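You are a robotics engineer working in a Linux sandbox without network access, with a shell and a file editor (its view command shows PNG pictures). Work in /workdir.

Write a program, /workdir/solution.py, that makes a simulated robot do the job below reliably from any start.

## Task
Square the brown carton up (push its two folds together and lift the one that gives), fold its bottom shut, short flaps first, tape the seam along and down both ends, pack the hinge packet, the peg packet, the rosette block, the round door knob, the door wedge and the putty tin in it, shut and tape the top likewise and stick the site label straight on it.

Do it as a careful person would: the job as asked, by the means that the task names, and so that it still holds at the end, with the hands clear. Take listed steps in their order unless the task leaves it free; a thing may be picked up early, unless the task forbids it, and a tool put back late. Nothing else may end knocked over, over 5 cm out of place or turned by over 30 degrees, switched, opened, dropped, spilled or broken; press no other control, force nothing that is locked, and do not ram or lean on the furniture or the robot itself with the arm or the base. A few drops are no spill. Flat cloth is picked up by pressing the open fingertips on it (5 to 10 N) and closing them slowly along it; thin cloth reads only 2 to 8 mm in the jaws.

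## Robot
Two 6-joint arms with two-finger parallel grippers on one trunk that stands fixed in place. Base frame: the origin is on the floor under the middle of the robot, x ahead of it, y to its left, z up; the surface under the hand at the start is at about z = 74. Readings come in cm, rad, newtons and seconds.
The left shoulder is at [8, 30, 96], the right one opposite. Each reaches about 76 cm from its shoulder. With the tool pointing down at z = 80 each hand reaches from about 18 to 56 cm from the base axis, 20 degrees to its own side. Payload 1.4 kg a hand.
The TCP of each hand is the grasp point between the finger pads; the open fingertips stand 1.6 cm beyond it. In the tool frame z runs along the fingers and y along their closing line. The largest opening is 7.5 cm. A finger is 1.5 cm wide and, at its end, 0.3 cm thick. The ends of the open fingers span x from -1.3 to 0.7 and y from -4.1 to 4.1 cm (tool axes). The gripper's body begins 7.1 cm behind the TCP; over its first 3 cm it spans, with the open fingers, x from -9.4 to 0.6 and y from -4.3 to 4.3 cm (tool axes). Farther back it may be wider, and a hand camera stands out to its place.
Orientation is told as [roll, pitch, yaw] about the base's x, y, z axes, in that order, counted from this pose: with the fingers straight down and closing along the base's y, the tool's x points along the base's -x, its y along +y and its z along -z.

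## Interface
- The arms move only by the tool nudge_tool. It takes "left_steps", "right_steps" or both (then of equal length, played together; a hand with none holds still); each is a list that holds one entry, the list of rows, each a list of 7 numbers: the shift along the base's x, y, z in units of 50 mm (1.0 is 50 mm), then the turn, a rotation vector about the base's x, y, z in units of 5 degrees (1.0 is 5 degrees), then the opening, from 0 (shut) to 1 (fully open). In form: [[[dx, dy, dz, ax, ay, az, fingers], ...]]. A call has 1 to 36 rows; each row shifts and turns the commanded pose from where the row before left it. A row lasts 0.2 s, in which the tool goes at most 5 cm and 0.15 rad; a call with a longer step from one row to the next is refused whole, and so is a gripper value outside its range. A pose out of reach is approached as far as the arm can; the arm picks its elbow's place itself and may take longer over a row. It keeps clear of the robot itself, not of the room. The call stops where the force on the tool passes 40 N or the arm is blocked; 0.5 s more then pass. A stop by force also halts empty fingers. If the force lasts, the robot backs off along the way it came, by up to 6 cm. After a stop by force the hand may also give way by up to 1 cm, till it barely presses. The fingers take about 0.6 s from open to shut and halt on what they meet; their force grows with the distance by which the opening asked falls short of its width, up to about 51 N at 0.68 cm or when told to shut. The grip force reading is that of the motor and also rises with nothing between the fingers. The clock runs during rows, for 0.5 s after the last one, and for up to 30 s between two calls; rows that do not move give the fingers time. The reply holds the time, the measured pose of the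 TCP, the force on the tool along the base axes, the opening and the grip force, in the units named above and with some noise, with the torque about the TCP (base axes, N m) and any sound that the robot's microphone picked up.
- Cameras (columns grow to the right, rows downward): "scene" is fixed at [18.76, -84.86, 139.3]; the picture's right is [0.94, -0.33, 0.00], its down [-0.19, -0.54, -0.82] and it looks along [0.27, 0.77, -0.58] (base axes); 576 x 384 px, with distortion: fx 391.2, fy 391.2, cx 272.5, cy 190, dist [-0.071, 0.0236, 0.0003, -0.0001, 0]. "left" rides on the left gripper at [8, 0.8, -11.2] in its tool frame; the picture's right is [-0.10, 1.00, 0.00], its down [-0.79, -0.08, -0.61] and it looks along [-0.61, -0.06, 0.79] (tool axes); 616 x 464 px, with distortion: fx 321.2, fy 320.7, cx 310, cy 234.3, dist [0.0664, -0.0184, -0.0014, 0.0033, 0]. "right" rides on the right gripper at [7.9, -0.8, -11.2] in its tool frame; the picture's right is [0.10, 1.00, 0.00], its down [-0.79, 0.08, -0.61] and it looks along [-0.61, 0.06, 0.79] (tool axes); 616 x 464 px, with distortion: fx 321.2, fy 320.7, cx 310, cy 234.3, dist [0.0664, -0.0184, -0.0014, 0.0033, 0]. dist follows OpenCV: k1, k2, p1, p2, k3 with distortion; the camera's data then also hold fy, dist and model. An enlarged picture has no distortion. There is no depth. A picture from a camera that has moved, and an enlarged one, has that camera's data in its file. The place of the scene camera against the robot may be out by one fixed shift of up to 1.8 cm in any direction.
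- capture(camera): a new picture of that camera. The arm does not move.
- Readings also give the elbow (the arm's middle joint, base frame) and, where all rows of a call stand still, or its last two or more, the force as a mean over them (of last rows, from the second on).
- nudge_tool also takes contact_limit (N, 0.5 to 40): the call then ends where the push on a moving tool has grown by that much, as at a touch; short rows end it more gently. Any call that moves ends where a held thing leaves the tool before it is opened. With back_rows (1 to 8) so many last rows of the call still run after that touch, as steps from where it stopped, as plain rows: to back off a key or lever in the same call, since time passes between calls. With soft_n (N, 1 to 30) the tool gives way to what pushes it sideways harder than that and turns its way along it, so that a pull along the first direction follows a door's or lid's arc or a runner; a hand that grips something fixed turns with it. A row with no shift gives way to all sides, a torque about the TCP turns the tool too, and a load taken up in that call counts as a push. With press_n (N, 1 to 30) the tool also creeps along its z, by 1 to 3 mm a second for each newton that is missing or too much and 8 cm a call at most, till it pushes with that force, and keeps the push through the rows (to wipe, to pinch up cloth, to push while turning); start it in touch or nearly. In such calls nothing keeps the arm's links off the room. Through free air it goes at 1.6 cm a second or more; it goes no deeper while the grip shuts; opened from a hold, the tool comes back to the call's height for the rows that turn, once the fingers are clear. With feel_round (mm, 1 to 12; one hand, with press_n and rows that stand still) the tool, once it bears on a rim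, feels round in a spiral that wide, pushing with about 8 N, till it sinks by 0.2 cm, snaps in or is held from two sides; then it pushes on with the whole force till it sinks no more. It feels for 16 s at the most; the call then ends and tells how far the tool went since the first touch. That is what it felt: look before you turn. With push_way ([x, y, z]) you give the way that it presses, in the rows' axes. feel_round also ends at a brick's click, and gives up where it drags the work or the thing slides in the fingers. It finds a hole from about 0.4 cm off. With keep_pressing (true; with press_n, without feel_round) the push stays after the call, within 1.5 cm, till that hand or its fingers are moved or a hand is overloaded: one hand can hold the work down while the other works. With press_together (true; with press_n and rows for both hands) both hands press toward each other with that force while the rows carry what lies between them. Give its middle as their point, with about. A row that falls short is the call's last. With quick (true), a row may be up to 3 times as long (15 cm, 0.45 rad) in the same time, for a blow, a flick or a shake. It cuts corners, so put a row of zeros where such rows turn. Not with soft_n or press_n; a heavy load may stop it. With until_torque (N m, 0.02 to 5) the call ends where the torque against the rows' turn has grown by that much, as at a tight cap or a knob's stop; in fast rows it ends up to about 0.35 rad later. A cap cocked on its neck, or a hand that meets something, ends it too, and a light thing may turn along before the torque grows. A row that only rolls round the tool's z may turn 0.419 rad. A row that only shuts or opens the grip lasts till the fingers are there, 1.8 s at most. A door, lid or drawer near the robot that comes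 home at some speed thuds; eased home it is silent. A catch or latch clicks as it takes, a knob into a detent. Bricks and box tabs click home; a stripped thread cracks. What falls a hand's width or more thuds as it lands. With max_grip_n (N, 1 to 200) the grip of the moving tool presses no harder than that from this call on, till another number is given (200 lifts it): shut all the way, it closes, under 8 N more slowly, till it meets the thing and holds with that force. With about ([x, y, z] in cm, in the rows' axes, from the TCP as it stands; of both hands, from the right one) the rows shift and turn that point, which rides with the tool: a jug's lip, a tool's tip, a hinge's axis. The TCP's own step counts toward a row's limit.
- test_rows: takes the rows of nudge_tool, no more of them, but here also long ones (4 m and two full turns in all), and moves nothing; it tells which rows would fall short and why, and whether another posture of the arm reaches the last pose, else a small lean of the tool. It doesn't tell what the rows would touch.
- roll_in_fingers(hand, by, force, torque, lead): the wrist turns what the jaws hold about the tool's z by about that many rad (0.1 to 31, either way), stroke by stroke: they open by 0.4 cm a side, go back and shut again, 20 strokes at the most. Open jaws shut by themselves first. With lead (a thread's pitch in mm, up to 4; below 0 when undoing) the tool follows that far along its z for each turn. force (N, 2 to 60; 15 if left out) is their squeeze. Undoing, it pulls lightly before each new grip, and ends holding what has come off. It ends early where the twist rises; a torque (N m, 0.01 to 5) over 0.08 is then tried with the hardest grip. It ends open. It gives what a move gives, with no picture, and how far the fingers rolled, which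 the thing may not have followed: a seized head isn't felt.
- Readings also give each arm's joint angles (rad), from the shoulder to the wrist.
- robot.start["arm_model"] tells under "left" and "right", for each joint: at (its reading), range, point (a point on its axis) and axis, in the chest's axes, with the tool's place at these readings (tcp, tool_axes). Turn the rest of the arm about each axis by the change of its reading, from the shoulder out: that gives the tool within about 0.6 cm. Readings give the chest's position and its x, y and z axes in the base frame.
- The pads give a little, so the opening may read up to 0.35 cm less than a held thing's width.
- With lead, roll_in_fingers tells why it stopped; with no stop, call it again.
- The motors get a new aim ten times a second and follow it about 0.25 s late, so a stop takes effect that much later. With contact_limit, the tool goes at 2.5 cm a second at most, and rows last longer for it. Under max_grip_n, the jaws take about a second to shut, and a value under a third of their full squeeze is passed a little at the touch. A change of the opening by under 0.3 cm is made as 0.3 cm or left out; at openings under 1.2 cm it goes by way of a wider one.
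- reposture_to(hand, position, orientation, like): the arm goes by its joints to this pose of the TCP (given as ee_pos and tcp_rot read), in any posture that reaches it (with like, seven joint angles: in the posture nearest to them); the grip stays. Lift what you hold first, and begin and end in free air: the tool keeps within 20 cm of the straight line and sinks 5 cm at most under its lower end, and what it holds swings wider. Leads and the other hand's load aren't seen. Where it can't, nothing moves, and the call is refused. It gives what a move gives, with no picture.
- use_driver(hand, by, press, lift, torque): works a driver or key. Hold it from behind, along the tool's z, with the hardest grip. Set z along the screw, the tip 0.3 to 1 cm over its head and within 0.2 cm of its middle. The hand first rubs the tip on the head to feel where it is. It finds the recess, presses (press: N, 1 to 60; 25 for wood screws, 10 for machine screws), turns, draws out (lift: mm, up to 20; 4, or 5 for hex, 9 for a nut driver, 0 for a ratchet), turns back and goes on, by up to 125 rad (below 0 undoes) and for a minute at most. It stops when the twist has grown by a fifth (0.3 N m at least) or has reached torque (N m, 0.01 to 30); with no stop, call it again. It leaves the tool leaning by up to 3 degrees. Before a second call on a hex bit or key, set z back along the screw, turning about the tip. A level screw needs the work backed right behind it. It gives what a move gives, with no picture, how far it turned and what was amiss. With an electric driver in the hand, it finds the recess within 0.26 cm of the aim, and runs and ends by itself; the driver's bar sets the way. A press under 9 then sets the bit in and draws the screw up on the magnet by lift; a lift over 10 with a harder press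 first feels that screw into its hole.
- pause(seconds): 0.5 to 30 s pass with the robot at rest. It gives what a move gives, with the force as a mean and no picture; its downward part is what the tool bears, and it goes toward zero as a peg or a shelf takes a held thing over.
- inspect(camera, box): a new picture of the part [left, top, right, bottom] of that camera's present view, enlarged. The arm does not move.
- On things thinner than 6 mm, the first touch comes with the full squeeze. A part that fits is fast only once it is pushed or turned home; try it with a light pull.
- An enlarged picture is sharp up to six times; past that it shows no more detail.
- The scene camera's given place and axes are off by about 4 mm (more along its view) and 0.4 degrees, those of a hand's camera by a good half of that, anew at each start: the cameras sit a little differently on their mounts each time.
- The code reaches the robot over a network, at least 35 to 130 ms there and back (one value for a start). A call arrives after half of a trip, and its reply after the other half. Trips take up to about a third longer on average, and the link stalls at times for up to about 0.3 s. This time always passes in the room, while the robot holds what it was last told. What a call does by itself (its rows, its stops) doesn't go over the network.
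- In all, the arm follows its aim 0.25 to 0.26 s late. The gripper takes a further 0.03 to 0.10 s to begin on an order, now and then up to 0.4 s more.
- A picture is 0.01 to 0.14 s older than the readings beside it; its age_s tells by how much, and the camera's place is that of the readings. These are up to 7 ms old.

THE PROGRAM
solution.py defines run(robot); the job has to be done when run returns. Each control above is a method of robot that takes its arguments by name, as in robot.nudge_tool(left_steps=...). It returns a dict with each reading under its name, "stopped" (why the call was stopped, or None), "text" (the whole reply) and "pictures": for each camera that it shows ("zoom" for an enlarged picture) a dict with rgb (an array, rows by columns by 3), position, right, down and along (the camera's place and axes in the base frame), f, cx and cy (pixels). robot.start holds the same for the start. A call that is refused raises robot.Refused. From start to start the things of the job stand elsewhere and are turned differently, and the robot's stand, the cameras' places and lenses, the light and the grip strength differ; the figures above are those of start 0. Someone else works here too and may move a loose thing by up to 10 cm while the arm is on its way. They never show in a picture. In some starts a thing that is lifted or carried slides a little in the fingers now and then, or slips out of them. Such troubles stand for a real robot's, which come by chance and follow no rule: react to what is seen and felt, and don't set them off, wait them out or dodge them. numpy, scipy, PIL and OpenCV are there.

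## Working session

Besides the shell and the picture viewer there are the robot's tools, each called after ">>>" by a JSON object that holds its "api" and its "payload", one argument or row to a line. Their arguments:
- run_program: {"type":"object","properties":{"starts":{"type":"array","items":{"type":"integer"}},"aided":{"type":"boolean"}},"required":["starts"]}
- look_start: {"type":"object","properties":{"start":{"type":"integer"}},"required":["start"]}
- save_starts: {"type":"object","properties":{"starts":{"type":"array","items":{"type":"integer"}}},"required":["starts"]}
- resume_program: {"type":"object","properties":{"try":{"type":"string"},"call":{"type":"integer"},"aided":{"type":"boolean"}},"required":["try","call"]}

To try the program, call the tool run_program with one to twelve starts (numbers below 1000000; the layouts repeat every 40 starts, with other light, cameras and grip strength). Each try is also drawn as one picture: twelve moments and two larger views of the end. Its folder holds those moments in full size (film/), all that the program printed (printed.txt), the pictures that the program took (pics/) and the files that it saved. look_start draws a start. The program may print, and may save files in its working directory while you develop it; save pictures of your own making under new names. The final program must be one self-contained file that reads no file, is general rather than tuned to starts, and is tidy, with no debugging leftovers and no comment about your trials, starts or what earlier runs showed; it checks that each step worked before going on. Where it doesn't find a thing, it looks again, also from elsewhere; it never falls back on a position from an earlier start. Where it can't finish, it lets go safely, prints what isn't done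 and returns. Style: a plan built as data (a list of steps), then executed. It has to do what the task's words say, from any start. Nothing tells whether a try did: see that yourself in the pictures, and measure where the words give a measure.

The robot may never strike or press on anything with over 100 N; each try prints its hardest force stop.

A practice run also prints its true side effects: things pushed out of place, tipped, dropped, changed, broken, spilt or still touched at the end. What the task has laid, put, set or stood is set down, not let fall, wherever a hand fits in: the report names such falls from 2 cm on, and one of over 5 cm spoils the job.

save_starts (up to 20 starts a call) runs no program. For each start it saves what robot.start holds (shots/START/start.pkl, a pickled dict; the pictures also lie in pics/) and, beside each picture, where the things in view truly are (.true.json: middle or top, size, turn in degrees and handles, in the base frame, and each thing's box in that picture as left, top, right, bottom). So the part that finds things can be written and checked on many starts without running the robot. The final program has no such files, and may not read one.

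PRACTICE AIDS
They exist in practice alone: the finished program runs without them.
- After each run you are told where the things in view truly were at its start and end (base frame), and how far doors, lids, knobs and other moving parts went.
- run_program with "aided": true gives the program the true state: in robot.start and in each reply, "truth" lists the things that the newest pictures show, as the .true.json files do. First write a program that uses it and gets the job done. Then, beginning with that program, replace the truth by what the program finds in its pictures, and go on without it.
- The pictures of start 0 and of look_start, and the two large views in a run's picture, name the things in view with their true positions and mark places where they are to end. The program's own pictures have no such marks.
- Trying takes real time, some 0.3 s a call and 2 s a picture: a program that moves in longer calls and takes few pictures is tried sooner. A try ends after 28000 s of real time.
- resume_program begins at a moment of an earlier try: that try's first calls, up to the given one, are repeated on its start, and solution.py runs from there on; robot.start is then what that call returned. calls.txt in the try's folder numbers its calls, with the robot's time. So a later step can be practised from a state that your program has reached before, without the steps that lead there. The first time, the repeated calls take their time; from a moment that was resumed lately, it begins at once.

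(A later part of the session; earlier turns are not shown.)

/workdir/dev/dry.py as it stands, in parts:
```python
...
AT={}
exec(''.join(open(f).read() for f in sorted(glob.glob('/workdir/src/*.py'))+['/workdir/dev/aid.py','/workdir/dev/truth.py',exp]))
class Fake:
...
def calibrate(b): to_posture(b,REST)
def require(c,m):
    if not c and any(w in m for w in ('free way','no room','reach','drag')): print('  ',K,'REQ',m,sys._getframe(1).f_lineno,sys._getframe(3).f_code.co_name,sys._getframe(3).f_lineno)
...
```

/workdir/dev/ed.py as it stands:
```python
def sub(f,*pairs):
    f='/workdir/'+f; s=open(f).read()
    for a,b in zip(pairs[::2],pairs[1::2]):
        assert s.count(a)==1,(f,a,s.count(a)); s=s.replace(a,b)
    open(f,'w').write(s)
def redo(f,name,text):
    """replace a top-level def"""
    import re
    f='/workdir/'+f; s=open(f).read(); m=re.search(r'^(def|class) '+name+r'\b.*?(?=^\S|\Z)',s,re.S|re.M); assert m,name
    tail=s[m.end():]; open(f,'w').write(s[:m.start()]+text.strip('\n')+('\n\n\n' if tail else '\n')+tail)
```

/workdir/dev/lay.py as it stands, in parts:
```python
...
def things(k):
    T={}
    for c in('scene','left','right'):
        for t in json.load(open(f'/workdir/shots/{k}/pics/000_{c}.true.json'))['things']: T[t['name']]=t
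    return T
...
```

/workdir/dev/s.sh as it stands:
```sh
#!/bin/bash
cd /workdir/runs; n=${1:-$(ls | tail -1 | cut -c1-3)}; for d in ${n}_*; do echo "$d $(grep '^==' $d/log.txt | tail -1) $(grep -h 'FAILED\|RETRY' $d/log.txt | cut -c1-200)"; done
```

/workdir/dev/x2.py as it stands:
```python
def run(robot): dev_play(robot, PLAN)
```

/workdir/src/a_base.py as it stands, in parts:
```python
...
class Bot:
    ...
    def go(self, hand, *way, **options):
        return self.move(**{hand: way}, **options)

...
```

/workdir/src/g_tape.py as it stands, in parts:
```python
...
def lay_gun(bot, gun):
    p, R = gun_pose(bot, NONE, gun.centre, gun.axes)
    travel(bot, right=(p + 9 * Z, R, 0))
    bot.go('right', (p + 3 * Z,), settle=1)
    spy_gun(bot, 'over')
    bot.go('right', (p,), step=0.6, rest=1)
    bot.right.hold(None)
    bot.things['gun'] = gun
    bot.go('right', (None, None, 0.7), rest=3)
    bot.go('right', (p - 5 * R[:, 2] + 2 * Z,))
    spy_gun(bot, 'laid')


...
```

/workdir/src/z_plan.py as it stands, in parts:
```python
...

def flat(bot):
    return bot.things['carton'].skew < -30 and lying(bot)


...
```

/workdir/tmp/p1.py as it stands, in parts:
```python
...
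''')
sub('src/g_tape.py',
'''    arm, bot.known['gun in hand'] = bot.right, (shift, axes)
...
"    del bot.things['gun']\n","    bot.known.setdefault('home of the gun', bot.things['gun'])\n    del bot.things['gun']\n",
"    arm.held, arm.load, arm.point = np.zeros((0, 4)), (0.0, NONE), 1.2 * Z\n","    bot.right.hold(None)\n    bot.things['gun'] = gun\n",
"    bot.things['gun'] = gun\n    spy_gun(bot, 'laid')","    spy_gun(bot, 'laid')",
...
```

```bash
cd /workdir && sed -i 's/def require(c,m):/def require(c,m,k=0):/' dev/dry.py && sed -i "s/def flat(bot)/def still_flat(bot)/; s/(flat, /(still_flat, /g" src/z_plan.py && sed -i "s/    bot.right.hold(None)\n    bot.things\['gun'\] = gun//" src/g_tape.py && python3 - <<'EOF'
import sys; sys.path.insert(0,'/workdir/dev')
from ed import *
sub('src/g_tape.py',"    bot.things['gun'] = gun\n    bot.go('right', (None, None, 0.7), rest=3)","    bot.things['gun'] = gun\n    bot.known['target'] = 'gun'\n    bot.go('right', (None, None, 0.7), rest=3)")
EOF
dev/b.sh dev/x2.py && python3 dev/dry.py dev/x2.py 0 | tail -5
```

```text
t 890
```

>>> {"api": "run_program", "payload": {
  "starts": [0,3,4,5,7,9,12,14],
  "aided": true
}}

```text
start 0: the program ran to its end; ended at 570 s after 163 calls; force stops 0; side effects: site carton front top is still touched; picture: runs/093_start0/film.png
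truly, at the start (base frame, cm): brown carton middle [43.5, 4.0, 74.2], turned -90.0 degrees; hinge packet middle [35.1, 28.1, 75.4], turned -179.0 degrees; brown carton inside top [39.0, 4.0, 82.8], turned -90.0 degrees; peg packet middle [32.9, 41.0, 75.7], turned -21.0 degrees; rosette block middle [62.6, 12.4, 75.2], turned -23.0 degrees; round door knob middle [46.6, 30.4, 75.9], turned 103.0 degrees; door wedge middle [59.4, 23.2, 75.5], turned -88.0 degrees; putty tin middle [63.4, 35.5, 75.7], turned -34.0 degrees; site label middle [42.0, -50.0, 81.5], turned -90.0 degrees; brown carton back bottom flap middle [34.1, -13.0, 75.2], turned to 0.0 degrees (shut 90.0, open 0.0); brown carton front bottom flap middle [34.1, 4.0, 74.2], turned to 0.0 degrees (shut 90.0, open 0.0); brown carton left bottom flap middle [34.5, 7.5, 74.9], turned to 0.0 degrees (shut 90.0, open 0.0); brown carton right bottom flap middle [34.5, -16.5, 74.5], turned to -0.0 degrees (shut 90.0, open 0.0); brown carton back wall middle [43.5, -13.0, 75.2], turned to 178.0 degrees (shut 90.0, open 0.0); brown carton left wall middle [43.5, 7.5, 74.9], turned to 2.0 degrees (shut 90.0, open 0.0); brown carton right wall middle [43.5, -16.5, 74.5], turned to 2.0 degrees (shut 90.0, open 0.0)
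truly, at the end (base frame, cm): brown carton middle [25.4, -6.1, 92.0], turned -132.0 degrees; hinge packet middle [35.1, 28.1, 75.4], turned -179.0 degrees; peg packet middle [32.9, 41.0, 75.7], turned -21.0 degrees; rosette block middle [63.9, 12.7, 75.2], turned -14.0 degrees; round door knob middle [46.6, 30.4, 75.9], turned 103.0 degrees; door wedge middle [59.4, 23.2, 75.5], turned -88.0 degrees; putty tin middle [63.4, 35.5, 75.7], turned -34.0 degrees; site label middle [42.0, -50.0, 81.5], turned -90.0 degrees; brown carton right wall middle [25.4, -19.1, 99.9], turned to 87.7 degrees (shut 90.0, open 0.0); brown carton right bottom flap middle [29.7, -14.7, 100.4], turned to 94.4 degrees (shut 90.0, open 0.0); brown carton right top flap middle [21.3, -23.2, 93.0], turned to 0.0 degrees (shut 90.0, open 0.0); brown carton front bottom flap middle [31.3, -4.4, 98.1], turned to 44.7 degrees (shut 90.0, open 0.0); brown carton back bottom flap middle [39.7, -12.5, 98.5], turned to 36.6 degrees (shut 90.0, open 0.0); brown carton front top flap middle [21.1, -10.4, 84.8], turned to 0.9 degrees (shut 90.0, open 0.0); brown carton back wall middle [37.7, -18.2, 92.0], turned to 92.3 degrees (shut 90.0, open 0.0); brown carton back top flap middle [33.5, -22.6, 84.8], turned to -0.2 degrees (shut 90.0, open 0.0)
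truly, parts that move: brown carton back bottom flap turns from 90 (shut) to 0 (open) degrees: 0 at the start, -2.3 to 63.1 on the way, 36.6 at the end; brown carton front bottom flap turns from 90 (shut) to 0 (open) degrees: 0 at the start, -0.3 to 68.9 on the way, 44.7 at the end; brown carton left bottom flap turns from 90 (shut) to 0 (open) degrees: 0 at the start, 0 to 163.6 on the way, 94.8 at the end; brown carton right bottom flap turns from 90 (shut) to 0 (open) degrees: -0 at the start, -0.7 to 163.5 on the way, 94.4 at the end; brown carton back wall turns from 90 (shut) to 0 (open) degrees: 178 at the start, 45 to 178 on the way, 92.3 at the end; brown carton left wall turns from 90 (shut) to 0 (open) degrees: 2 at the start, 2 to 131 on the way, 87.7 at the end; brown carton right wall turns from 90 (shut) to 0 (open) degrees: 2 at the start, 2 to 135 on the way, 87.7 at the end; brown carton back top flap turns from 90 (shut) to 0 (open) degrees: 0 at the start, -0.2 to 0 on the way, -0.2 at the end
Trying again to fold the bottom shut and tape its seam: the carton is not where and as it should be.
Trying again to fold the bottom shut and tape its seam: the carton is not where and as it should be.

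start 3: the program ran to its end; ended at 499 s after 207 calls; force stops 0; side effects: none; picture: runs/093_start3/film.png
truly, at the start (base frame, cm): brown carton middle [43.7, 10.9, 74.2], turned -99.0 degrees; hinge packet middle [35.0, 32.9, 75.4], turned -49.0 degrees; brown carton inside top [39.3, 11.5, 82.8], turned -99.0 degrees; peg packet middle [36.1, 46.1, 75.7], turned -89.0 degrees; rosette block middle [62.4, 5.4, 75.2], turned 104.0 degrees; round door knob middle [47.7, 39.6, 75.9], turned -5.0 degrees; door wedge middle [51.0, 47.3, 75.5], turned -172.0 degrees; putty tin middle [62.9, 42.1, 75.7], turned -56.0 degrees; site label middle [32.2, -43.7, 81.5], turned -105.0 degrees; brown carton back bottom flap middle [31.9, -4.5, 75.2], turned to 0.0 degrees (shut 90.0, open 0.0); brown carton back wall middle [41.2, -5.9, 75.2], turned to 178.0 degrees (shut 90.0, open 0.0); brown carton front bottom flap middle [34.4, 12.3, 74.2], turned to 0.0 degrees (shut 90.0, open 0.0); brown carton left bottom flap middle [35.4, 15.7, 74.9], turned to 0.0 degrees (shut 90.0, open 0.0); brown carton left wall middle [44.3, 14.3, 74.9], turned to 2.0 degrees (shut 90.0, open 0.0); brown carton back top flap middle [50.4, -7.3, 75.2], turned to 0.0 degrees (shut 90.0, open 0.0); brown carton front top flap middle [53.0, 9.4, 74.2], turned to 0.0 degrees (shut 90.0, open 0.0)
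truly, at the end (base frame, cm): brown carton middle [28.6, -4.0, 87.6], turned -89.0 degrees; hinge packet middle [35.0, 32.9, 75.4], turned -49.0 degrees; brown carton inside top [37.3, -3.8, 92.1], turned -89.0 degrees; peg packet middle [36.1, 46.1, 75.7], turned -89.0 degrees; rosette block middle [63.0, 5.2, 75.2], turned 99.0 degrees; round door knob middle [47.7, 39.6, 75.9], turned -5.0 degrees; door wedge middle [51.0, 47.3, 75.5], turned -172.0 degrees; putty tin middle [62.9, 42.1, 75.7], turned -56.0 degrees; site label middle [32.2, -43.7, 81.5], turned -105.0 degrees; brown carton right bottom flap middle [37.6, -11.9, 91.8], turned to 96.3 degrees (shut 90.0, open 0.0); brown carton right wall middle [37.6, -16.2, 87.6], turned to 88.0 degrees (shut 90.0, open 0.0); brown carton back bottom flap middle [41.6, -4.2, 92.7], turned to 90.3 degrees (shut 90.0, open 0.0); brown carton left bottom flap middle [37.0, 3.9, 91.7], turned to 98.5 degrees (shut 90.0, open 0.0); brown carton front bottom flap middle [32.9, -3.9, 92.7], turned to 90.5 degrees (shut 90.0, open 0.0); brown carton back wall middle [46.0, -4.1, 87.6], turned to 92.0 degrees (shut 90.0, open 0.0); brown carton left wall middle [37.0, 8.1, 87.6], turned to 88.0 degrees (shut 90.0, open 0.0)
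truly, parts that move: brown carton back bottom flap turns from 90 (shut) to 0 (open) degrees: 0 at the start, -1.5 to 90.4 on the way, 90.3 at the end; brown carton back wall turns from 90 (shut) to 0 (open) degrees: 178 at the start, 45 to 178 on the way, 92 at the end; brown carton front bottom flap turns from 90 (shut) to 0 (open) degrees: 0 at the start, -0.1 to 90.5 on the way, 90.5 at the end; brown carton left bottom flap turns from 90 (shut) to 0 (open) degrees: 0 at the start, 0 to 163 on the way, 98.5 at the end; brown carton left wall turns from 90 (shut) to 0 (open) degrees: 2 at the start, 2 to 131.1 on the way, 88 at the end; brown carton back top flap turns from 90 (shut) to 0 (open) degrees: 0 at the start, 0 to 0.1 on the way, 0.1 at the end; brown carton front top flap turns from 90 (shut) to 0 (open) degrees: 0 at the start, 0 to 1.5 on the way, 1.1 at the end; brown carton left top flap turns from 90 (shut) to 0 (open) degrees: 0 at the start, 0 to 0 on the way, 0 at the end
Trying again to fold the bottom shut and tape its seam: the long flaps are not shut.
Trying again to fold the bottom shut and tape its seam: the long flaps have sprung open.

start 4: the program ran to its end; ended at 474 s after 196 calls; force stops 0; side effects: none; picture: runs/093_start4/film.png
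truly, at the start (base frame, cm): brown carton middle [43.5, 9.0, 74.2], turned -90.0 degrees; hinge packet middle [33.0, 27.0, 75.4], turned -2.0 degrees; brown carton inside top [39.0, 9.0, 82.8], turned -90.0 degrees; peg packet middle [54.7, 45.6, 75.7], turned 99.0 degrees; rosette block middle [44.4, 44.9, 75.2], turned 128.0 degrees; round door knob middle [63.0, 40.1, 75.9], turned -90.0 degrees; door wedge middle [30.7, 42.6, 75.5], turned 96.0 degrees; putty tin middle [61.6, 13.4, 75.7], turned -26.0 degrees; site label middle [42.0, -45.0, 81.5], turned -90.0 degrees; label feeder middle [44.6, -45.0, 77.7], turned -90.0 degrees; blue tape gun middle [45.9, -30.3, 76.9], turned 5.0 degrees; brown carton right bottom flap middle [34.5, -11.5, 74.5], turned to -0.0 degrees (shut 90.0, open 0.0); brown carton right wall middle [43.5, -11.5, 74.5], turned to 2.0 degrees (shut 90.0, open 0.0); brown carton back bottom flap middle [34.1, -8.0, 75.2], turned to 0.0 degrees (shut 90.0, open 0.0); brown carton back wall middle [43.5, -8.0, 75.2], turned to 178.0 degrees (shut 90.0, open 0.0); brown carton back top flap middle [52.9, -8.0, 75.2], turned to 0.0 degrees (shut 90.0, open 0.0)
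truly, at the end (base frame, cm): brown carton middle [28.9, -6.4, 87.6], turned -93.0 degrees; hinge packet middle [33.0, 27.0, 75.4], turned -2.0 degrees; brown carton inside top [37.5, -6.8, 92.1], turned -93.0 degrees; peg packet middle [54.7, 45.6, 75.7], turned 99.0 degrees; rosette block middle [44.4, 44.9, 75.2], turned 128.0 degrees; round door knob middle [63.0, 40.1, 75.9], turned -90.0 degrees; door wedge middle [30.7, 42.6, 75.5], turned 96.0 degrees; putty tin middle [61.9, 13.5, 75.7], turned -28.0 degrees; site label middle [42.0, -45.0, 81.5], turned -90.0 degrees; brown carton left bottom flap middle [37.8, 0.8, 91.6], turned to 100.1 degrees (shut 90.0, open 0.0); brown carton front bottom flap middle [33.2, -6.6, 92.7], turned to 90.5 degrees (shut 90.0, open 0.0); brown carton left wall middle [38.2, 5.1, 87.6], turned to 88.2 degrees (shut 90.0, open 0.0); brown carton right bottom flap middle [37.3, -15.0, 91.7], turned to 98.9 degrees (shut 90.0, open 0.0); brown carton right wall middle [36.9, -19.3, 87.6], turned to 88.2 degrees (shut 90.0, open 0.0); brown carton back bottom flap middle [41.9, -7.6, 92.7], turned to 89.8 degrees (shut 90.0, open 0.0); brown carton left top flap middle [38.2, 5.1, 78.7], turned to -1.0 degrees (shut 90.0, open 0.0)
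truly, parts that move: brown carton right bottom flap turns from 90 (shut) to 0 (open) degrees: -0 at the start, -0.5 to 165 on the way, 98.9 at the end; brown carton right wall turns from 90 (shut) to 0 (open) degrees: 2 at the start, 2 to 135 on the way, 88.2 at the end; brown carton back bottom flap turns from 90 (shut) to 0 (open) degrees: 0 at the start, -1.3 to 89.8 on the way, 89.8 at the end; brown carton back wall turns from 90 (shut) to 0 (open) degrees: 178 at the start, 45 to 178 on the way, 91.8 at the end; brown carton back top flap turns from 90 (shut) to 0 (open) degrees: 0 at the start, 0 to 0.3 on the way, 0.2 at the end; brown carton left bottom flap turns from 90 (shut) to 0 (open) degrees: 0 at the start, -0.1 to 164 on the way, 100.1 at the end; brown carton front bottom flap turns from 90 (shut) to 0 (open) degrees: 0 at the start, -0.1 to 90.6 on the way, 90.5 at the end; brown carton left wall turns from 90 (shut) to 0 (open) degrees: 2 at the start, 2 to 131.5 on the way, 88.2 at the end
Trying again to fold the bottom shut and tape its seam: the short flaps have sprung back.
Trying again to fold the bottom shut and tape its seam: the short flaps have sprung back.

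start 5: the program ran to its end; ended at 1169 s after 542 calls; force stops 0; side effects: none; picture: runs/093_start5/film.png
truly, at the start (base frame, cm): brown carton middle [46.5, 27.8, 74.2], turned -86.0 degrees; hinge packet middle [51.2, 57.0, 75.4], turned 30.0 degrees; brown carton inside top [42.1, 27.4, 82.8], turned -86.0 degrees; peg packet middle [31.3, 47.6, 75.7], turned -11.0 degrees; rosette block middle [37.3, 61.1, 75.2], turned -152.0 degrees; round door knob middle [40.0, 46.9, 75.9], turned -90.0 degrees; door wedge middle [51.2, 46.8, 75.5], turned 162.0 degrees; putty tin middle [67.3, 41.1, 75.7], turned 4.0 degrees; site label middle [41.3, -31.4, 81.5], turned -93.0 degrees; brown carton back bottom flap middle [38.4, 10.1, 75.2], turned to 0.0 degrees (shut 90.0, open 0.0); brown carton back wall middle [47.7, 10.8, 75.2], turned to 178.0 degrees (shut 90.0, open 0.0); blue tape gun middle [46.8, -11.6, 76.9], turned -4.0 degrees; brown carton front bottom flap middle [37.2, 27.1, 74.2], turned to 0.0 degrees (shut 90.0, open 0.0); brown carton left bottom flap middle [37.3, 30.6, 74.9], turned to 0.0 degrees (shut 90.0, open 0.0); brown carton back top flap middle [57.1, 11.5, 75.2], turned to 0.0 degrees (shut 90.0, open 0.0); brown carton left wall middle [46.3, 31.3, 74.9], turned to 2.0 degrees (shut 90.0, open 0.0)
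truly, at the end (base frame, cm): brown carton middle [28.9, -3.5, 79.2], turned 93.0 degrees; site label middle [41.3, -31.4, 81.5], turned -93.0 degrees; brown carton left top flap middle [37.9, -10.7, 83.8], turned to 91.6 degrees (shut 90.0, open 0.0); brown carton right top flap middle [37.1, 5.0, 83.7], turned to 92.8 degrees (shut 90.0, open 0.0); brown carton right wall middle [36.8, 9.3, 79.2], turned to 88.9 degrees (shut 90.0, open 0.0); brown carton left wall middle [38.2, -15.0, 79.2], turned to 88.9 degrees (shut 90.0, open 0.0); brown carton back top flap middle [41.9, -2.5, 84.3], turned to 90.2 degrees (shut 90.0, open 0.0); brown carton front top flap middle [33.2, -3.2, 84.3], turned to 90.4 degrees (shut 90.0, open 0.0); brown carton back wall middle [46.2, -2.2, 79.2], turned to 91.1 degrees (shut 90.0, open 0.0); label feeder middle [43.9, -31.5, 77.7], turned -93.0 degrees; blue tape gun middle [30.2, -47.3, 76.9], turned 37.0 degrees; carton leaflet middle [77.8, 10.1, 87.3], turned -101.0 degrees
truly, parts that move: brown carton back bottom flap turns from 90 (shut) to 0 (open) degrees: 0 at the start, -2 to 90.5 on the way, 90 at the end; brown carton back wall turns from 90 (shut) to 0 (open) degrees: 178 at the start, 45 to 178 on the way, 91.1 at the end; brown carton front bottom flap turns from 90 (shut) to 0 (open) degrees: 0 at the start, -0.8 to 90.6 on the way, 90.3 at the end; brown carton left bottom flap turns from 90 (shut) to 0 (open) degrees: 0 at the start, -0.2 to 162.2 on the way, 89.7 at the end; brown carton back top flap turns from 90 (shut) to 0 (open) degrees: 0 at the start, -1 to 90.3 on the way, 90.2 at the end; brown carton left wall turns from 90 (shut) to 0 (open) degrees: 2 at the start, 2 to 132.3 on the way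, 88.9 at the end; brown carton left top flap turns from 90 (shut) to 0 (open) degrees: 0 at the start, 0 to 140.7 on the way, 91.6 at the end; brown carton front top flap turns from 90 (shut) to 0 (open) degrees: 0 at the start, 0 to 90.4 on the way, 90.4 at the end
Trying again to pack thing 4 of 6: the hinge packet has slipped from the fingers.
Trying again to pack thing 6 of 6: the putty tin cannot be taken as it lies now.
Trying again to fold the top shut and tape its seam: the long flaps have sprung open.
Trying again to fold the top shut and tape its seam: a flap is not in the fingers.

start 7: the program ran to its end; ended at 641 s after 234 calls; force stops 0; side effects: site carton back bottom is still touched; site carton front bottom is still touched; picture: runs/093_start7/film.png
truly, at the start (base frame, cm): brown carton middle [38.5, 24.0, 74.2], turned -90.0 degrees; hinge packet middle [50.3, 41.2, 75.4], turned 5.0 degrees; brown carton inside top [34.0, 24.0, 82.8], turned -90.0 degrees; peg packet middle [27.4, 49.8, 75.7], turned -84.0 degrees; rosette block middle [57.2, 30.5, 75.2], turned 14.0 degrees; round door knob middle [58.5, 55.0, 75.9], turned -109.0 degrees; door wedge middle [28.2, 61.7, 75.5], turned 146.0 degrees; putty tin middle [37.0, 43.8, 75.7], turned 153.0 degrees; site label middle [37.0, -30.0, 81.5], turned -90.0 degrees; brown carton back bottom flap middle [29.1, 7.0, 75.2], turned to 0.0 degrees (shut 90.0, open 0.0); brown carton back wall middle [38.5, 7.0, 75.2], turned to 178.0 degrees (shut 90.0, open 0.0); brown carton left bottom flap middle [29.5, 27.5, 74.9], turned to 0.0 degrees (shut 90.0, open 0.0); blue tape gun middle [40.9, -15.3, 76.9], turned 5.0 degrees; brown carton left wall middle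 [38.5, 27.5, 74.9], turned to 2.0 degrees (shut 90.0, open 0.0); brown carton back top flap middle [47.9, 7.0, 75.2], turned to 0.0 degrees (shut 90.0, open 0.0); brown carton front bottom flap middle [29.1, 24.0, 74.2], turned to 0.0 degrees (shut 90.0, open 0.0)
truly, at the end (base frame, cm): brown carton middle [28.2, -3.5, 87.9], turned -92.0 degrees; hinge packet middle [50.3, 41.2, 75.4], turned 5.0 degrees; brown carton inside top [36.8, -3.6, 92.4], turned -92.0 degrees; peg packet middle [27.4, 49.8, 75.7], turned -84.0 degrees; rosette block middle [59.9, 31.2, 75.2], turned 11.0 degrees; round door knob middle [58.5, 55.0, 75.9], turned -109.0 degrees; door wedge middle [28.2, 61.7, 75.5], turned 146.0 degrees; putty tin middle [37.0, 43.8, 75.7], turned 153.0 degrees; site label middle [37.0, -30.0, 81.5], turned -90.0 degrees; brown carton left bottom flap middle [37.0, 4.0, 91.7], turned to 99.9 degrees (shut 90.0, open 0.0); brown carton left wall middle [37.3, 8.1, 87.6], turned to 87.8 degrees (shut 90.0, open 0.0); brown carton back bottom flap middle [41.2, -4.4, 93.2], turned to 87.7 degrees (shut 90.0, open 0.0); brown carton front bottom flap middle [32.5, -3.5, 93.0], turned to 90.5 degrees (shut 90.0, open 0.0); brown carton back wall middle [45.5, -4.7, 87.9], turned to 92.2 degrees (shut 90.0, open 0.0); brown carton left top flap middle [37.2, 7.8, 78.6], turned to 1.2 degrees (shut 90.0, open 0.0); brown carton right bottom flap middle [36.7, -11.9, 92.1], turned to 99.4 degrees (shut 90.0, open 0.0)
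truly, parts that move: brown carton back bottom flap turns from 90 (shut) to 0 (open) degrees: 0 at the start, -2.2 to 87.7 on the way, 87.7 at the end; brown carton back wall turns from 90 (shut) to 0 (open) degrees: 178 at the start, 45 to 178 on the way, 92.2 at the end; brown carton left bottom flap turns from 90 (shut) to 0 (open) degrees: 0 at the start, -1.1 to 163.8 on the way, 99.9 at the end; brown carton left wall turns from 90 (shut) to 0 (open) degrees: 2 at the start, 2 to 132.5 on the way, 87.8 at the end; brown carton back top flap turns from 90 (shut) to 0 (open) degrees: 0 at the start, 0 to 0 on the way, 0 at the end; brown carton front bottom flap turns from 90 (shut) to 0 (open) degrees: 0 at the start, -0.9 to 90.5 on the way, 90.5 at the end; brown carton left top flap turns from 90 (shut) to 0 (open) degrees: 0 at the start, 0 to 1.3 on the way, 1.2 at the end; brown carton front top flap turns from 90 (shut) to 0 (open) degrees: 0 at the start, 0 to 0 on the way, 0 at the end
Trying again to square the carton up: the flat carton is out of the way of the hands.
Trying again to fold the bottom shut and tape its seam: the short flaps have sprung back.
Trying again to fold the bottom shut and tape its seam: the short flaps have sprung back.

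start 9: the program ran to its end; ended at 361 s after 173 calls; force stops 0; side effects: none; picture: runs/093_start9/film.png
truly, at the start (base frame, cm): brown carton middle [49.5, 22.0, 74.2], turned -88.0 degrees; hinge packet middle [40.8, 40.5, 75.4], turned -28.0 degrees; brown carton inside top [45.1, 21.8, 82.8], turned -88.0 degrees; peg packet middle [73.4, 47.2, 75.7], turned -77.0 degrees; rosette block middle [53.8, 51.0, 75.2], turned -68.0 degrees; round door knob middle [45.4, 58.0, 75.9], turned 170.0 degrees; door wedge middle [65.3, 38.6, 75.5], turned -10.0 degrees; putty tin middle [64.9, 55.9, 75.7], turned -59.0 degrees; site label middle [63.0, -31.9, 81.5], turned -97.0 degrees; brown carton back bottom flap middle [40.8, 4.7, 75.2], turned to 0.0 degrees (shut 90.0, open 0.0); brown carton right bottom flap middle [41.3, 1.2, 74.5], turned to -0.0 degrees (shut 90.0, open 0.0); brown carton left bottom flap middle [40.4, 25.2, 74.9], turned to 0.0 degrees (shut 90.0, open 0.0); brown carton back wall middle [50.2, 5.0, 75.2], turned to 178.0 degrees (shut 90.0, open 0.0); brown carton front bottom flap middle [40.2, 21.6, 74.2], turned to 0.0 degrees (shut 90.0, open 0.0); brown carton left wall middle [49.4, 25.5, 74.9], turned to 2.0 degrees (shut 90.0, open 0.0); brown carton back top flap middle [59.6, 5.4, 75.2], turned to 0.0 degrees (shut 90.0, open 0.0)
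truly, at the end (base frame, cm): brown carton middle [33.1, -5.4, 87.2], turned -94.0 degrees; hinge packet middle [40.8, 40.5, 75.4], turned -28.0 degrees; brown carton inside top [41.7, -6.0, 91.9], turned -94.0 degrees; peg packet middle [73.4, 47.2, 75.7], turned -77.0 degrees; rosette block middle [53.8, 51.0, 75.2], turned -68.0 degrees; round door knob middle [45.4, 58.0, 75.9], turned 170.0 degrees; door wedge middle [65.3, 38.6, 75.5], turned -10.0 degrees; putty tin middle [64.9, 55.9, 75.7], turned -59.0 degrees; site label middle [63.0, -31.9, 81.5], turned -97.0 degrees; brown carton front bottom flap middle [36.4, -5.6, 95.0], turned to 53.3 degrees (shut 90.0, open 0.0); brown carton right bottom flap middle [41.3, -14.2, 91.6], turned to 96.4 degrees (shut 90.0, open 0.0); brown carton right wall middle [40.9, -18.4, 87.4], turned to 87.7 degrees (shut 90.0, open 0.0); brown carton left bottom flap middle [42.0, 1.6, 91.7], turned to 95.1 degrees (shut 90.0, open 0.0); brown carton back bottom flap middle [47.1, -7.0, 95.7], turned to 45.6 degrees (shut 90.0, open 0.0); brown carton left wall middle [42.6, 5.9, 87.5], turned to 87.7 degrees (shut 90.0, open 0.0); brown carton right top flap middle [41.2, -18.4, 78.4], turned to 1.2 degrees (shut 90.0, open 0.0)
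truly, parts that move: brown carton back bottom flap turns from 90 (shut) to 0 (open) degrees: 0 at the start, -2.7 to 90.4 on the way, 45.6 at the end; brown carton right bottom flap turns from 90 (shut) to 0 (open) degrees: -0 at the start, -1.5 to 165.7 on the way, 96.4 at the end; brown carton left bottom flap turns from 90 (shut) to 0 (open) degrees: 0 at the start, -0.7 to 163.1 on the way, 95.1 at the end; brown carton back wall turns from 90 (shut) to 0 (open) degrees: 178 at the start, 45 to 178 on the way, 92.3 at the end; brown carton front bottom flap turns from 90 (shut) to 0 (open) degrees: 0 at the start, -0.4 to 90.4 on the way, 53.3 at the end; brown carton left wall turns from 90 (shut) to 0 (open) degrees: 2 at the start, 2 to 129.9 on the way, 87.7 at the end; brown carton back top flap turns from 90 (shut) to 0 (open) degrees: 0 at the start, -2.3 to 0 on the way, -2.2 at the end; brown carton left top flap turns from 90 (shut) to 0 (open) degrees: 0 at the start, -0.1 to 5.2 on the way, -0.1 at the end
Trying again to fold the bottom shut and tape its seam: a move was stopped.
Trying again to fold the bottom shut and tape its seam: the left hand cannot reach [ 37.  12. 100.].

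start 12: the program ran to its end; ended at 719 s after 208 calls; force stops 0; side effects: none; picture: runs/093_start12/film.png
truly, at the start (base frame, cm): brown carton middle [38.2, 7.2, 74.2], turned -72.0 degrees; hinge packet middle [27.2, 28.0, 75.4], turned 22.0 degrees; brown carton inside top [33.9, 5.8, 82.8], turned -72.0 degrees; peg packet middle [39.1, 39.3, 75.7], turned 46.0 degrees; rosette block middle [37.9, 25.7, 75.2], turned -8.0 degrees; round door knob middle [55.3, 43.6, 75.9], turned 51.0 degrees; door wedge middle [54.2, 22.4, 75.5], turned -88.0 degrees; putty tin middle [49.0, 33.6, 75.7], turned -90.0 degrees; site label middle [48.4, -47.3, 81.5], turned -94.0 degrees; brown carton front bottom flap middle [29.2, 4.3, 74.2], turned to 0.0 degrees (shut 90.0, open 0.0); brown carton left bottom flap middle [28.5, 7.8, 74.9], turned to 0.0 degrees (shut 90.0, open 0.0); brown carton back bottom flap middle [34.5, -11.8, 75.2], turned to 0.0 degrees (shut 90.0, open 0.0); brown carton left wall middle [37.1, 10.6, 74.9], turned to 2.0 degrees (shut 90.0, open 0.0); brown carton back wall middle [43.4, -8.9, 75.2], turned to 178.0 degrees (shut 90.0, open 0.0); brown carton left top flap middle [45.6, 13.3, 74.9], turned to 0.0 degrees (shut 90.0, open 0.0); brown carton front top flap middle [47.1, 10.1, 74.2], turned to 0.0 degrees (shut 90.0, open 0.0)
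truly, at the end (base frame, cm): brown carton middle [31.0, 1.2, 87.6], turned -88.0 degrees; hinge packet middle [27.2, 28.0, 75.4], turned 22.0 degrees; brown carton inside top [39.7, 1.5, 92.1], turned -88.0 degrees; peg packet middle [39.1, 39.3, 75.7], turned 46.0 degrees; round door knob middle [55.3, 43.6, 75.9], turned 51.0 degrees; door wedge middle [44.4, 50.7, 75.5], turned 29.0 degrees; putty tin middle [49.0, 33.6, 75.7], turned -90.0 degrees; site label middle [48.4, -47.3, 81.5], turned -94.0 degrees; brown carton front bottom flap middle [31.0, 1.2, 97.0], turned to -0.1 degrees (shut 90.0, open 0.0); brown carton right bottom flap middle [39.9, -6.3, 91.6], turned to 100.1 degrees (shut 90.0, open 0.0); brown carton left bottom flap middle [39.5, 9.6, 91.5], turned to 100.9 degrees (shut 90.0, open 0.0); brown carton right wall middle [40.1, -10.6, 87.6], turned to 90.7 degrees (shut 90.0, open 0.0); brown carton left wall middle [39.3, 13.8, 87.6], turned to 90.7 degrees (shut 90.0, open 0.0); brown carton back bottom flap middle [48.4, 2.0, 97.0], turned to 0.2 degrees (shut 90.0, open 0.0); brown carton right top flap middle [40.1, -10.6, 78.7], turned to -0.0 degrees (shut 90.0, open 0.0); brown carton left top flap middle [39.3, 13.8, 78.7], turned to -0.5 degrees (shut 90.0, open 0.0)
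truly, parts that move: brown carton front bottom flap turns from 90 (shut) to 0 (open) degrees: 0 at the start, -0.2 to 0.3 on the way, -0.1 at the end; brown carton left bottom flap turns from 90 (shut) to 0 (open) degrees: 0 at the start, 0 to 165.1 on the way, 100.9 at the end; brown carton back bottom flap turns from 90 (shut) to 0 (open) degrees: 0 at the start, -1.9 to 2.9 on the way, 0.2 at the end; brown carton left wall turns from 90 (shut) to 0 (open) degrees: 2 at the start, 2 to 133.5 on the way, 90.7 at the end; brown carton back wall turns from 90 (shut) to 0 (open) degrees: 178 at the start, 45 to 178 on the way, 89.3 at the end; brown carton left top flap turns from 90 (shut) to 0 (open) degrees: 0 at the start, -0.5 to 0 on the way, -0.5 at the end; brown carton front top flap turns from 90 (shut) to 0 (open) degrees: 0 at the start, 0 to 0 on the way, 0 at the end; brown carton back top flap turns from 90 (shut) to 0 (open) degrees: 0 at the start, -0.1 to 0 on the way, -0.1 at the end
Trying again to square the carton up: the carton is not where and as it should be.
Trying again to square the carton up: the carton is not where and as it should be.
Trying again to fold the bottom shut and tape its seam: the short flaps have sprung back.
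Trying again to fold the bottom shut and tape its seam: the short flaps have sprung back.

start 14: the program ran to its end; ended at 1185 s after 582 calls; force stops 0; side effects: none; picture: runs/093_start14/film.png
truly, at the start (base frame, cm): brown carton middle [53.4, 9.0, 74.2], turned -83.0 degrees; hinge packet middle [31.2, 4.0, 75.4], turned 144.0 degrees; brown carton inside top [48.9, 8.4, 82.8], turned -83.0 degrees; peg packet middle [53.2, 50.0, 75.7], turned 44.0 degrees; rosette block middle [31.8, 38.0, 75.2], turned -95.0 degrees; round door knob middle [33.5, 28.1, 75.9], turned -126.0 degrees; door wedge middle [42.9, 31.1, 75.5], turned -76.0 degrees; putty tin middle [36.4, 46.3, 75.7], turned -65.0 degrees; site label middle [30.2, -48.5, 81.5], turned -84.0 degrees; brown carton back bottom flap middle [46.2, -9.0, 75.2], turned to 0.0 degrees (shut 90.0, open 0.0); brown carton front bottom flap middle [44.1, 7.8, 74.2], turned to 0.0 degrees (shut 90.0, open 0.0); brown carton right bottom flap middle [47.1, -12.5, 74.5], turned to -0.0 degrees (shut 90.0, open 0.0); brown carton left bottom flap middle [44.0, 11.4, 74.9], turned to 0.0 degrees (shut 90.0, open 0.0); brown carton back wall middle [55.5, -7.8, 75.2], turned to 178.0 degrees (shut 90.0, open 0.0); brown carton left wall middle [52.9, 12.5, 74.9], turned to 2.0 degrees (shut 90.0, open 0.0); blue tape gun middle [46.5, -27.5, 76.9], turned -4.0 degrees
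truly, at the end (base frame, cm): brown carton middle [30.0, -4.5, 79.2], turned 88.0 degrees; site label middle [30.2, -48.5, 81.5], turned -84.0 degrees; brown carton left top flap middle [38.3, -12.5, 83.9], turned to 90.0 degrees (shut 90.0, open 0.0); brown carton right top flap middle [39.1, 3.2, 83.7], turned to 93.3 degrees (shut 90.0, open 0.0); brown carton right wall middle [39.2, 7.5, 79.2], turned to 88.8 degrees (shut 90.0, open 0.0); brown carton left wall middle [38.2, -16.8, 79.2], turned to 88.8 degrees (shut 90.0, open 0.0); brown carton back top flap middle [43.0, -4.7, 84.3], turned to 90.1 degrees (shut 90.0, open 0.0); brown carton front top flap middle [34.3, -4.6, 84.3], turned to 90.3 degrees (shut 90.0, open 0.0); brown carton back wall middle [47.4, -4.9, 79.2], turned to 91.2 degrees (shut 90.0, open 0.0); label feeder middle [32.8, -48.2, 77.7], turned -84.0 degrees; carton leaflet middle [82.5, -3.5, 87.3], turned -92.0 degrees
truly, parts that move: brown carton back bottom flap turns from 90 (shut) to 0 (open) degrees: 0 at the start, -1.4 to 90.5 on the way, 90.2 at the end; brown carton front bottom flap turns from 90 (shut) to 0 (open) degrees: 0 at the start, -1.4 to 90.6 on the way, 90 at the end; brown carton right bottom flap turns from 90 (shut) to 0 (open) degrees: -0 at the start, -1.6 to 164 on the way, 89.7 at the end; brown carton left bottom flap turns from 90 (shut) to 0 (open) degrees: 0 at the start, 0 to 163.8 on the way, 89.8 at the end; brown carton back wall turns from 90 (shut) to 0 (open) degrees: 178 at the start, 45 to 178 on the way, 91.2 at the end; brown carton left wall turns from 90 (shut) to 0 (open) degrees: 2 at the start, 2 to 131.8 on the way, 88.8 at the end; brown carton right wall turns from 90 (shut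) to 0 (open) degrees: 2 at the start, 2 to 135 on the way, 88.8 at the end; brown carton left top flap turns from 90 (shut) to 0 (open) degrees: 0 at the start, 0 to 140.8 on the way, 90 at the end
Trying again to pack thing 4 of 6: the things cannot be brought within reach.
Trying again to fold the top shut and tape its seam: the short flaps have sprung back.
Trying again to fold the top shut and tape its seam: the long flaps have sprung open.
```

```bash
cd /workdir; dev/s.sh
```

```text
093_start0 == 8 fold_short_flaps t=240.1 call=113 cpu=3 FAILED in 9 fold_long_flaps t=320 call=132 Trouble('the carton is not where and as it should be')  | require:33 < find:1159 < fold_long_flaps:1492
FAILED in -1 recover t=431 call=146 Trouble('the carton is not where and as it should be')  | require:33 < find:1159 < recover:2235
FAILED in -1 recover t=540 call=160 Trouble('the carton is not where and as it should be')  | require:33 < find:1159 < recover:2235
093_start12 == -1 recover t=647.6 call=198 cpu=45 FAILED in 6 stand_up t=255 call=116 Trouble('the carton is not where and as it should be')  | require:33 < find:1159 < stand_up:1398
FAILED in 7 true_up t=359 call=142 Trouble('the carton is not where and as it should be')  | require:33 < find:1159 < true_up:1426
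FAILED in 8 fold_short_flaps t=456 call=169 Trouble('the short flaps have sprung back')  | require:33 < fold_short_flaps:1446
FAILED in 8 fold_short_flaps t=605 call=190 Trouble('the short flaps have sprung back')  | require:33 < fold_short_flaps:1446
FAILED in 8 fold_short_flaps t=694 call=205 Trouble('the short flaps have sprung back')  | require:33 < fold_short_flaps:1446
093_start14 == -1 recover t=1174.0 call=575 cpu=3 FAILED in 31 pack_one t=854 call=439 Trouble('the things cannot be brought within reach')  | pack_one:2052
FAILED in 34 fold_short_flaps t=1021 call=504 Trouble('the short flaps have sprung back')  | require:33 < fold_short_flaps:1446
FAILED in 42 check_strip t=1158 call=567 Trouble('the long flaps have sprung open')  | require:33 < check_strip:1833
FAILED in 35 fold_long_flaps t=1185 call=581 Trouble('a flap is not in the fingers')  | require:33 < pinch:1350 < fold_long_flaps:1474
093_start3 == -1 recover t=461.4 call=200 cpu=50 FAILED in 9 fold_long_flaps t=276 call=128 Trouble('the long flaps are not shut')  | require:33 < fold_long_flaps:1492
FAILED in 16 check_strip t=424 call=192 Trouble('the long flaps have sprung open')  | require:33 < check_strip:1833
FAILED in 9 fold_long_flaps t=499 call=206 Trouble('a flap is not in the fingers')  | require:33 < pinch:1350 < fold_long_flaps:1474
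093_start4 == 15 lay_gun_by t=440.9 call=192 cpu=0 FAILED in 8 fold_short_flaps t=246 call=113 Trouble('the short flaps have sprung back')  | require:33 < fold_short_flaps:1446
FAILED in 8 fold_short_flaps t=283 call=128 Trouble('the short flaps have sprung back')  | require:33 < fold_short_flaps:1446
FAILED in 16 check_strip t=448 call=193 Trouble('the long flaps have sprung open')  | require:33 < check_strip:1833
093_start5 == -1 recover t=1160.0 call=535 cpu=3 FAILED in 31 pack_one t=717 call=330 Trouble('the hinge packet has slipped from the fingers')  | lose:288 < send:278 < move:313 < travel:819 < approach:1180 < put_in:1989 < pack_one:2050
FAILED in 33 pack_one t=846 call=404 Trouble('the putty tin cannot be taken as it lies now')  | require:33 < plan:1924 < approach:1186 < take:1927 < set_by:1973 < bring_nearer:2030 < pack_one:2051
FAILED in 42 check_strip t=1116 call=513 Trouble('the long flaps have sprung open')  | require:33 < check_strip:1833
FAILED in 35 fold_long_flaps t=1142 call=527 Trouble('a flap is not in the fingers')  | require:33 < pinch:1350 < fold_long_flaps:1474
FAILED in 35 fold_long_flaps t=1169 call=541 Trouble('a flap is not in the fingers')  | require:33 < pinch:1350 < fold_long_flaps:1474
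093_start7 == 8 fold_short_flaps t=568.9 call=217 cpu=76 FAILED in 4 bring_carton t=185 call=105 Trouble('the flat carton is out of the way of the hands')  | bring_carton:1263
FAILED in 8 fold_short_flaps t=373 call=181 Trouble('the short flaps have sprung back')  | require:33 < fold_short_flaps:1446
FAILED in 8 fold_short_flaps t=468 call=199 Trouble('the short flaps have sprung back')  | require:33 < fold_short_flaps:1446
FAILED in 9 fold_long_flaps t=627 call=232 Trouble('the long flaps are not shut')  | require:33 < fold_long_flaps:1492
093_start9 == -1 recover t=357.4 call=170 cpu=3 FAILED in 13 lay_tape t=315 call=148 Trouble('a move was stopped')  | require:33 < move:314 < go:353 < roll:1761 < start_tape:1767 < lay_tape:1787
FAILED in 9 fold_long_flaps t=345 call=162 Trouble('the left hand cannot reach [ 37.  12. 100.]')  | require:33 < solve:333 < solve:2370 < move:305 < travel:819 < fold_long_flaps:1472
FAILED in 9 fold_long_flaps t=357 call=170 Trouble('the left hand cannot reach [ 38.  12. 100.]')  | require:33 < solve:333 < solve:2370 < move:305 < travel:819 < fold_long_flaps:1472
```

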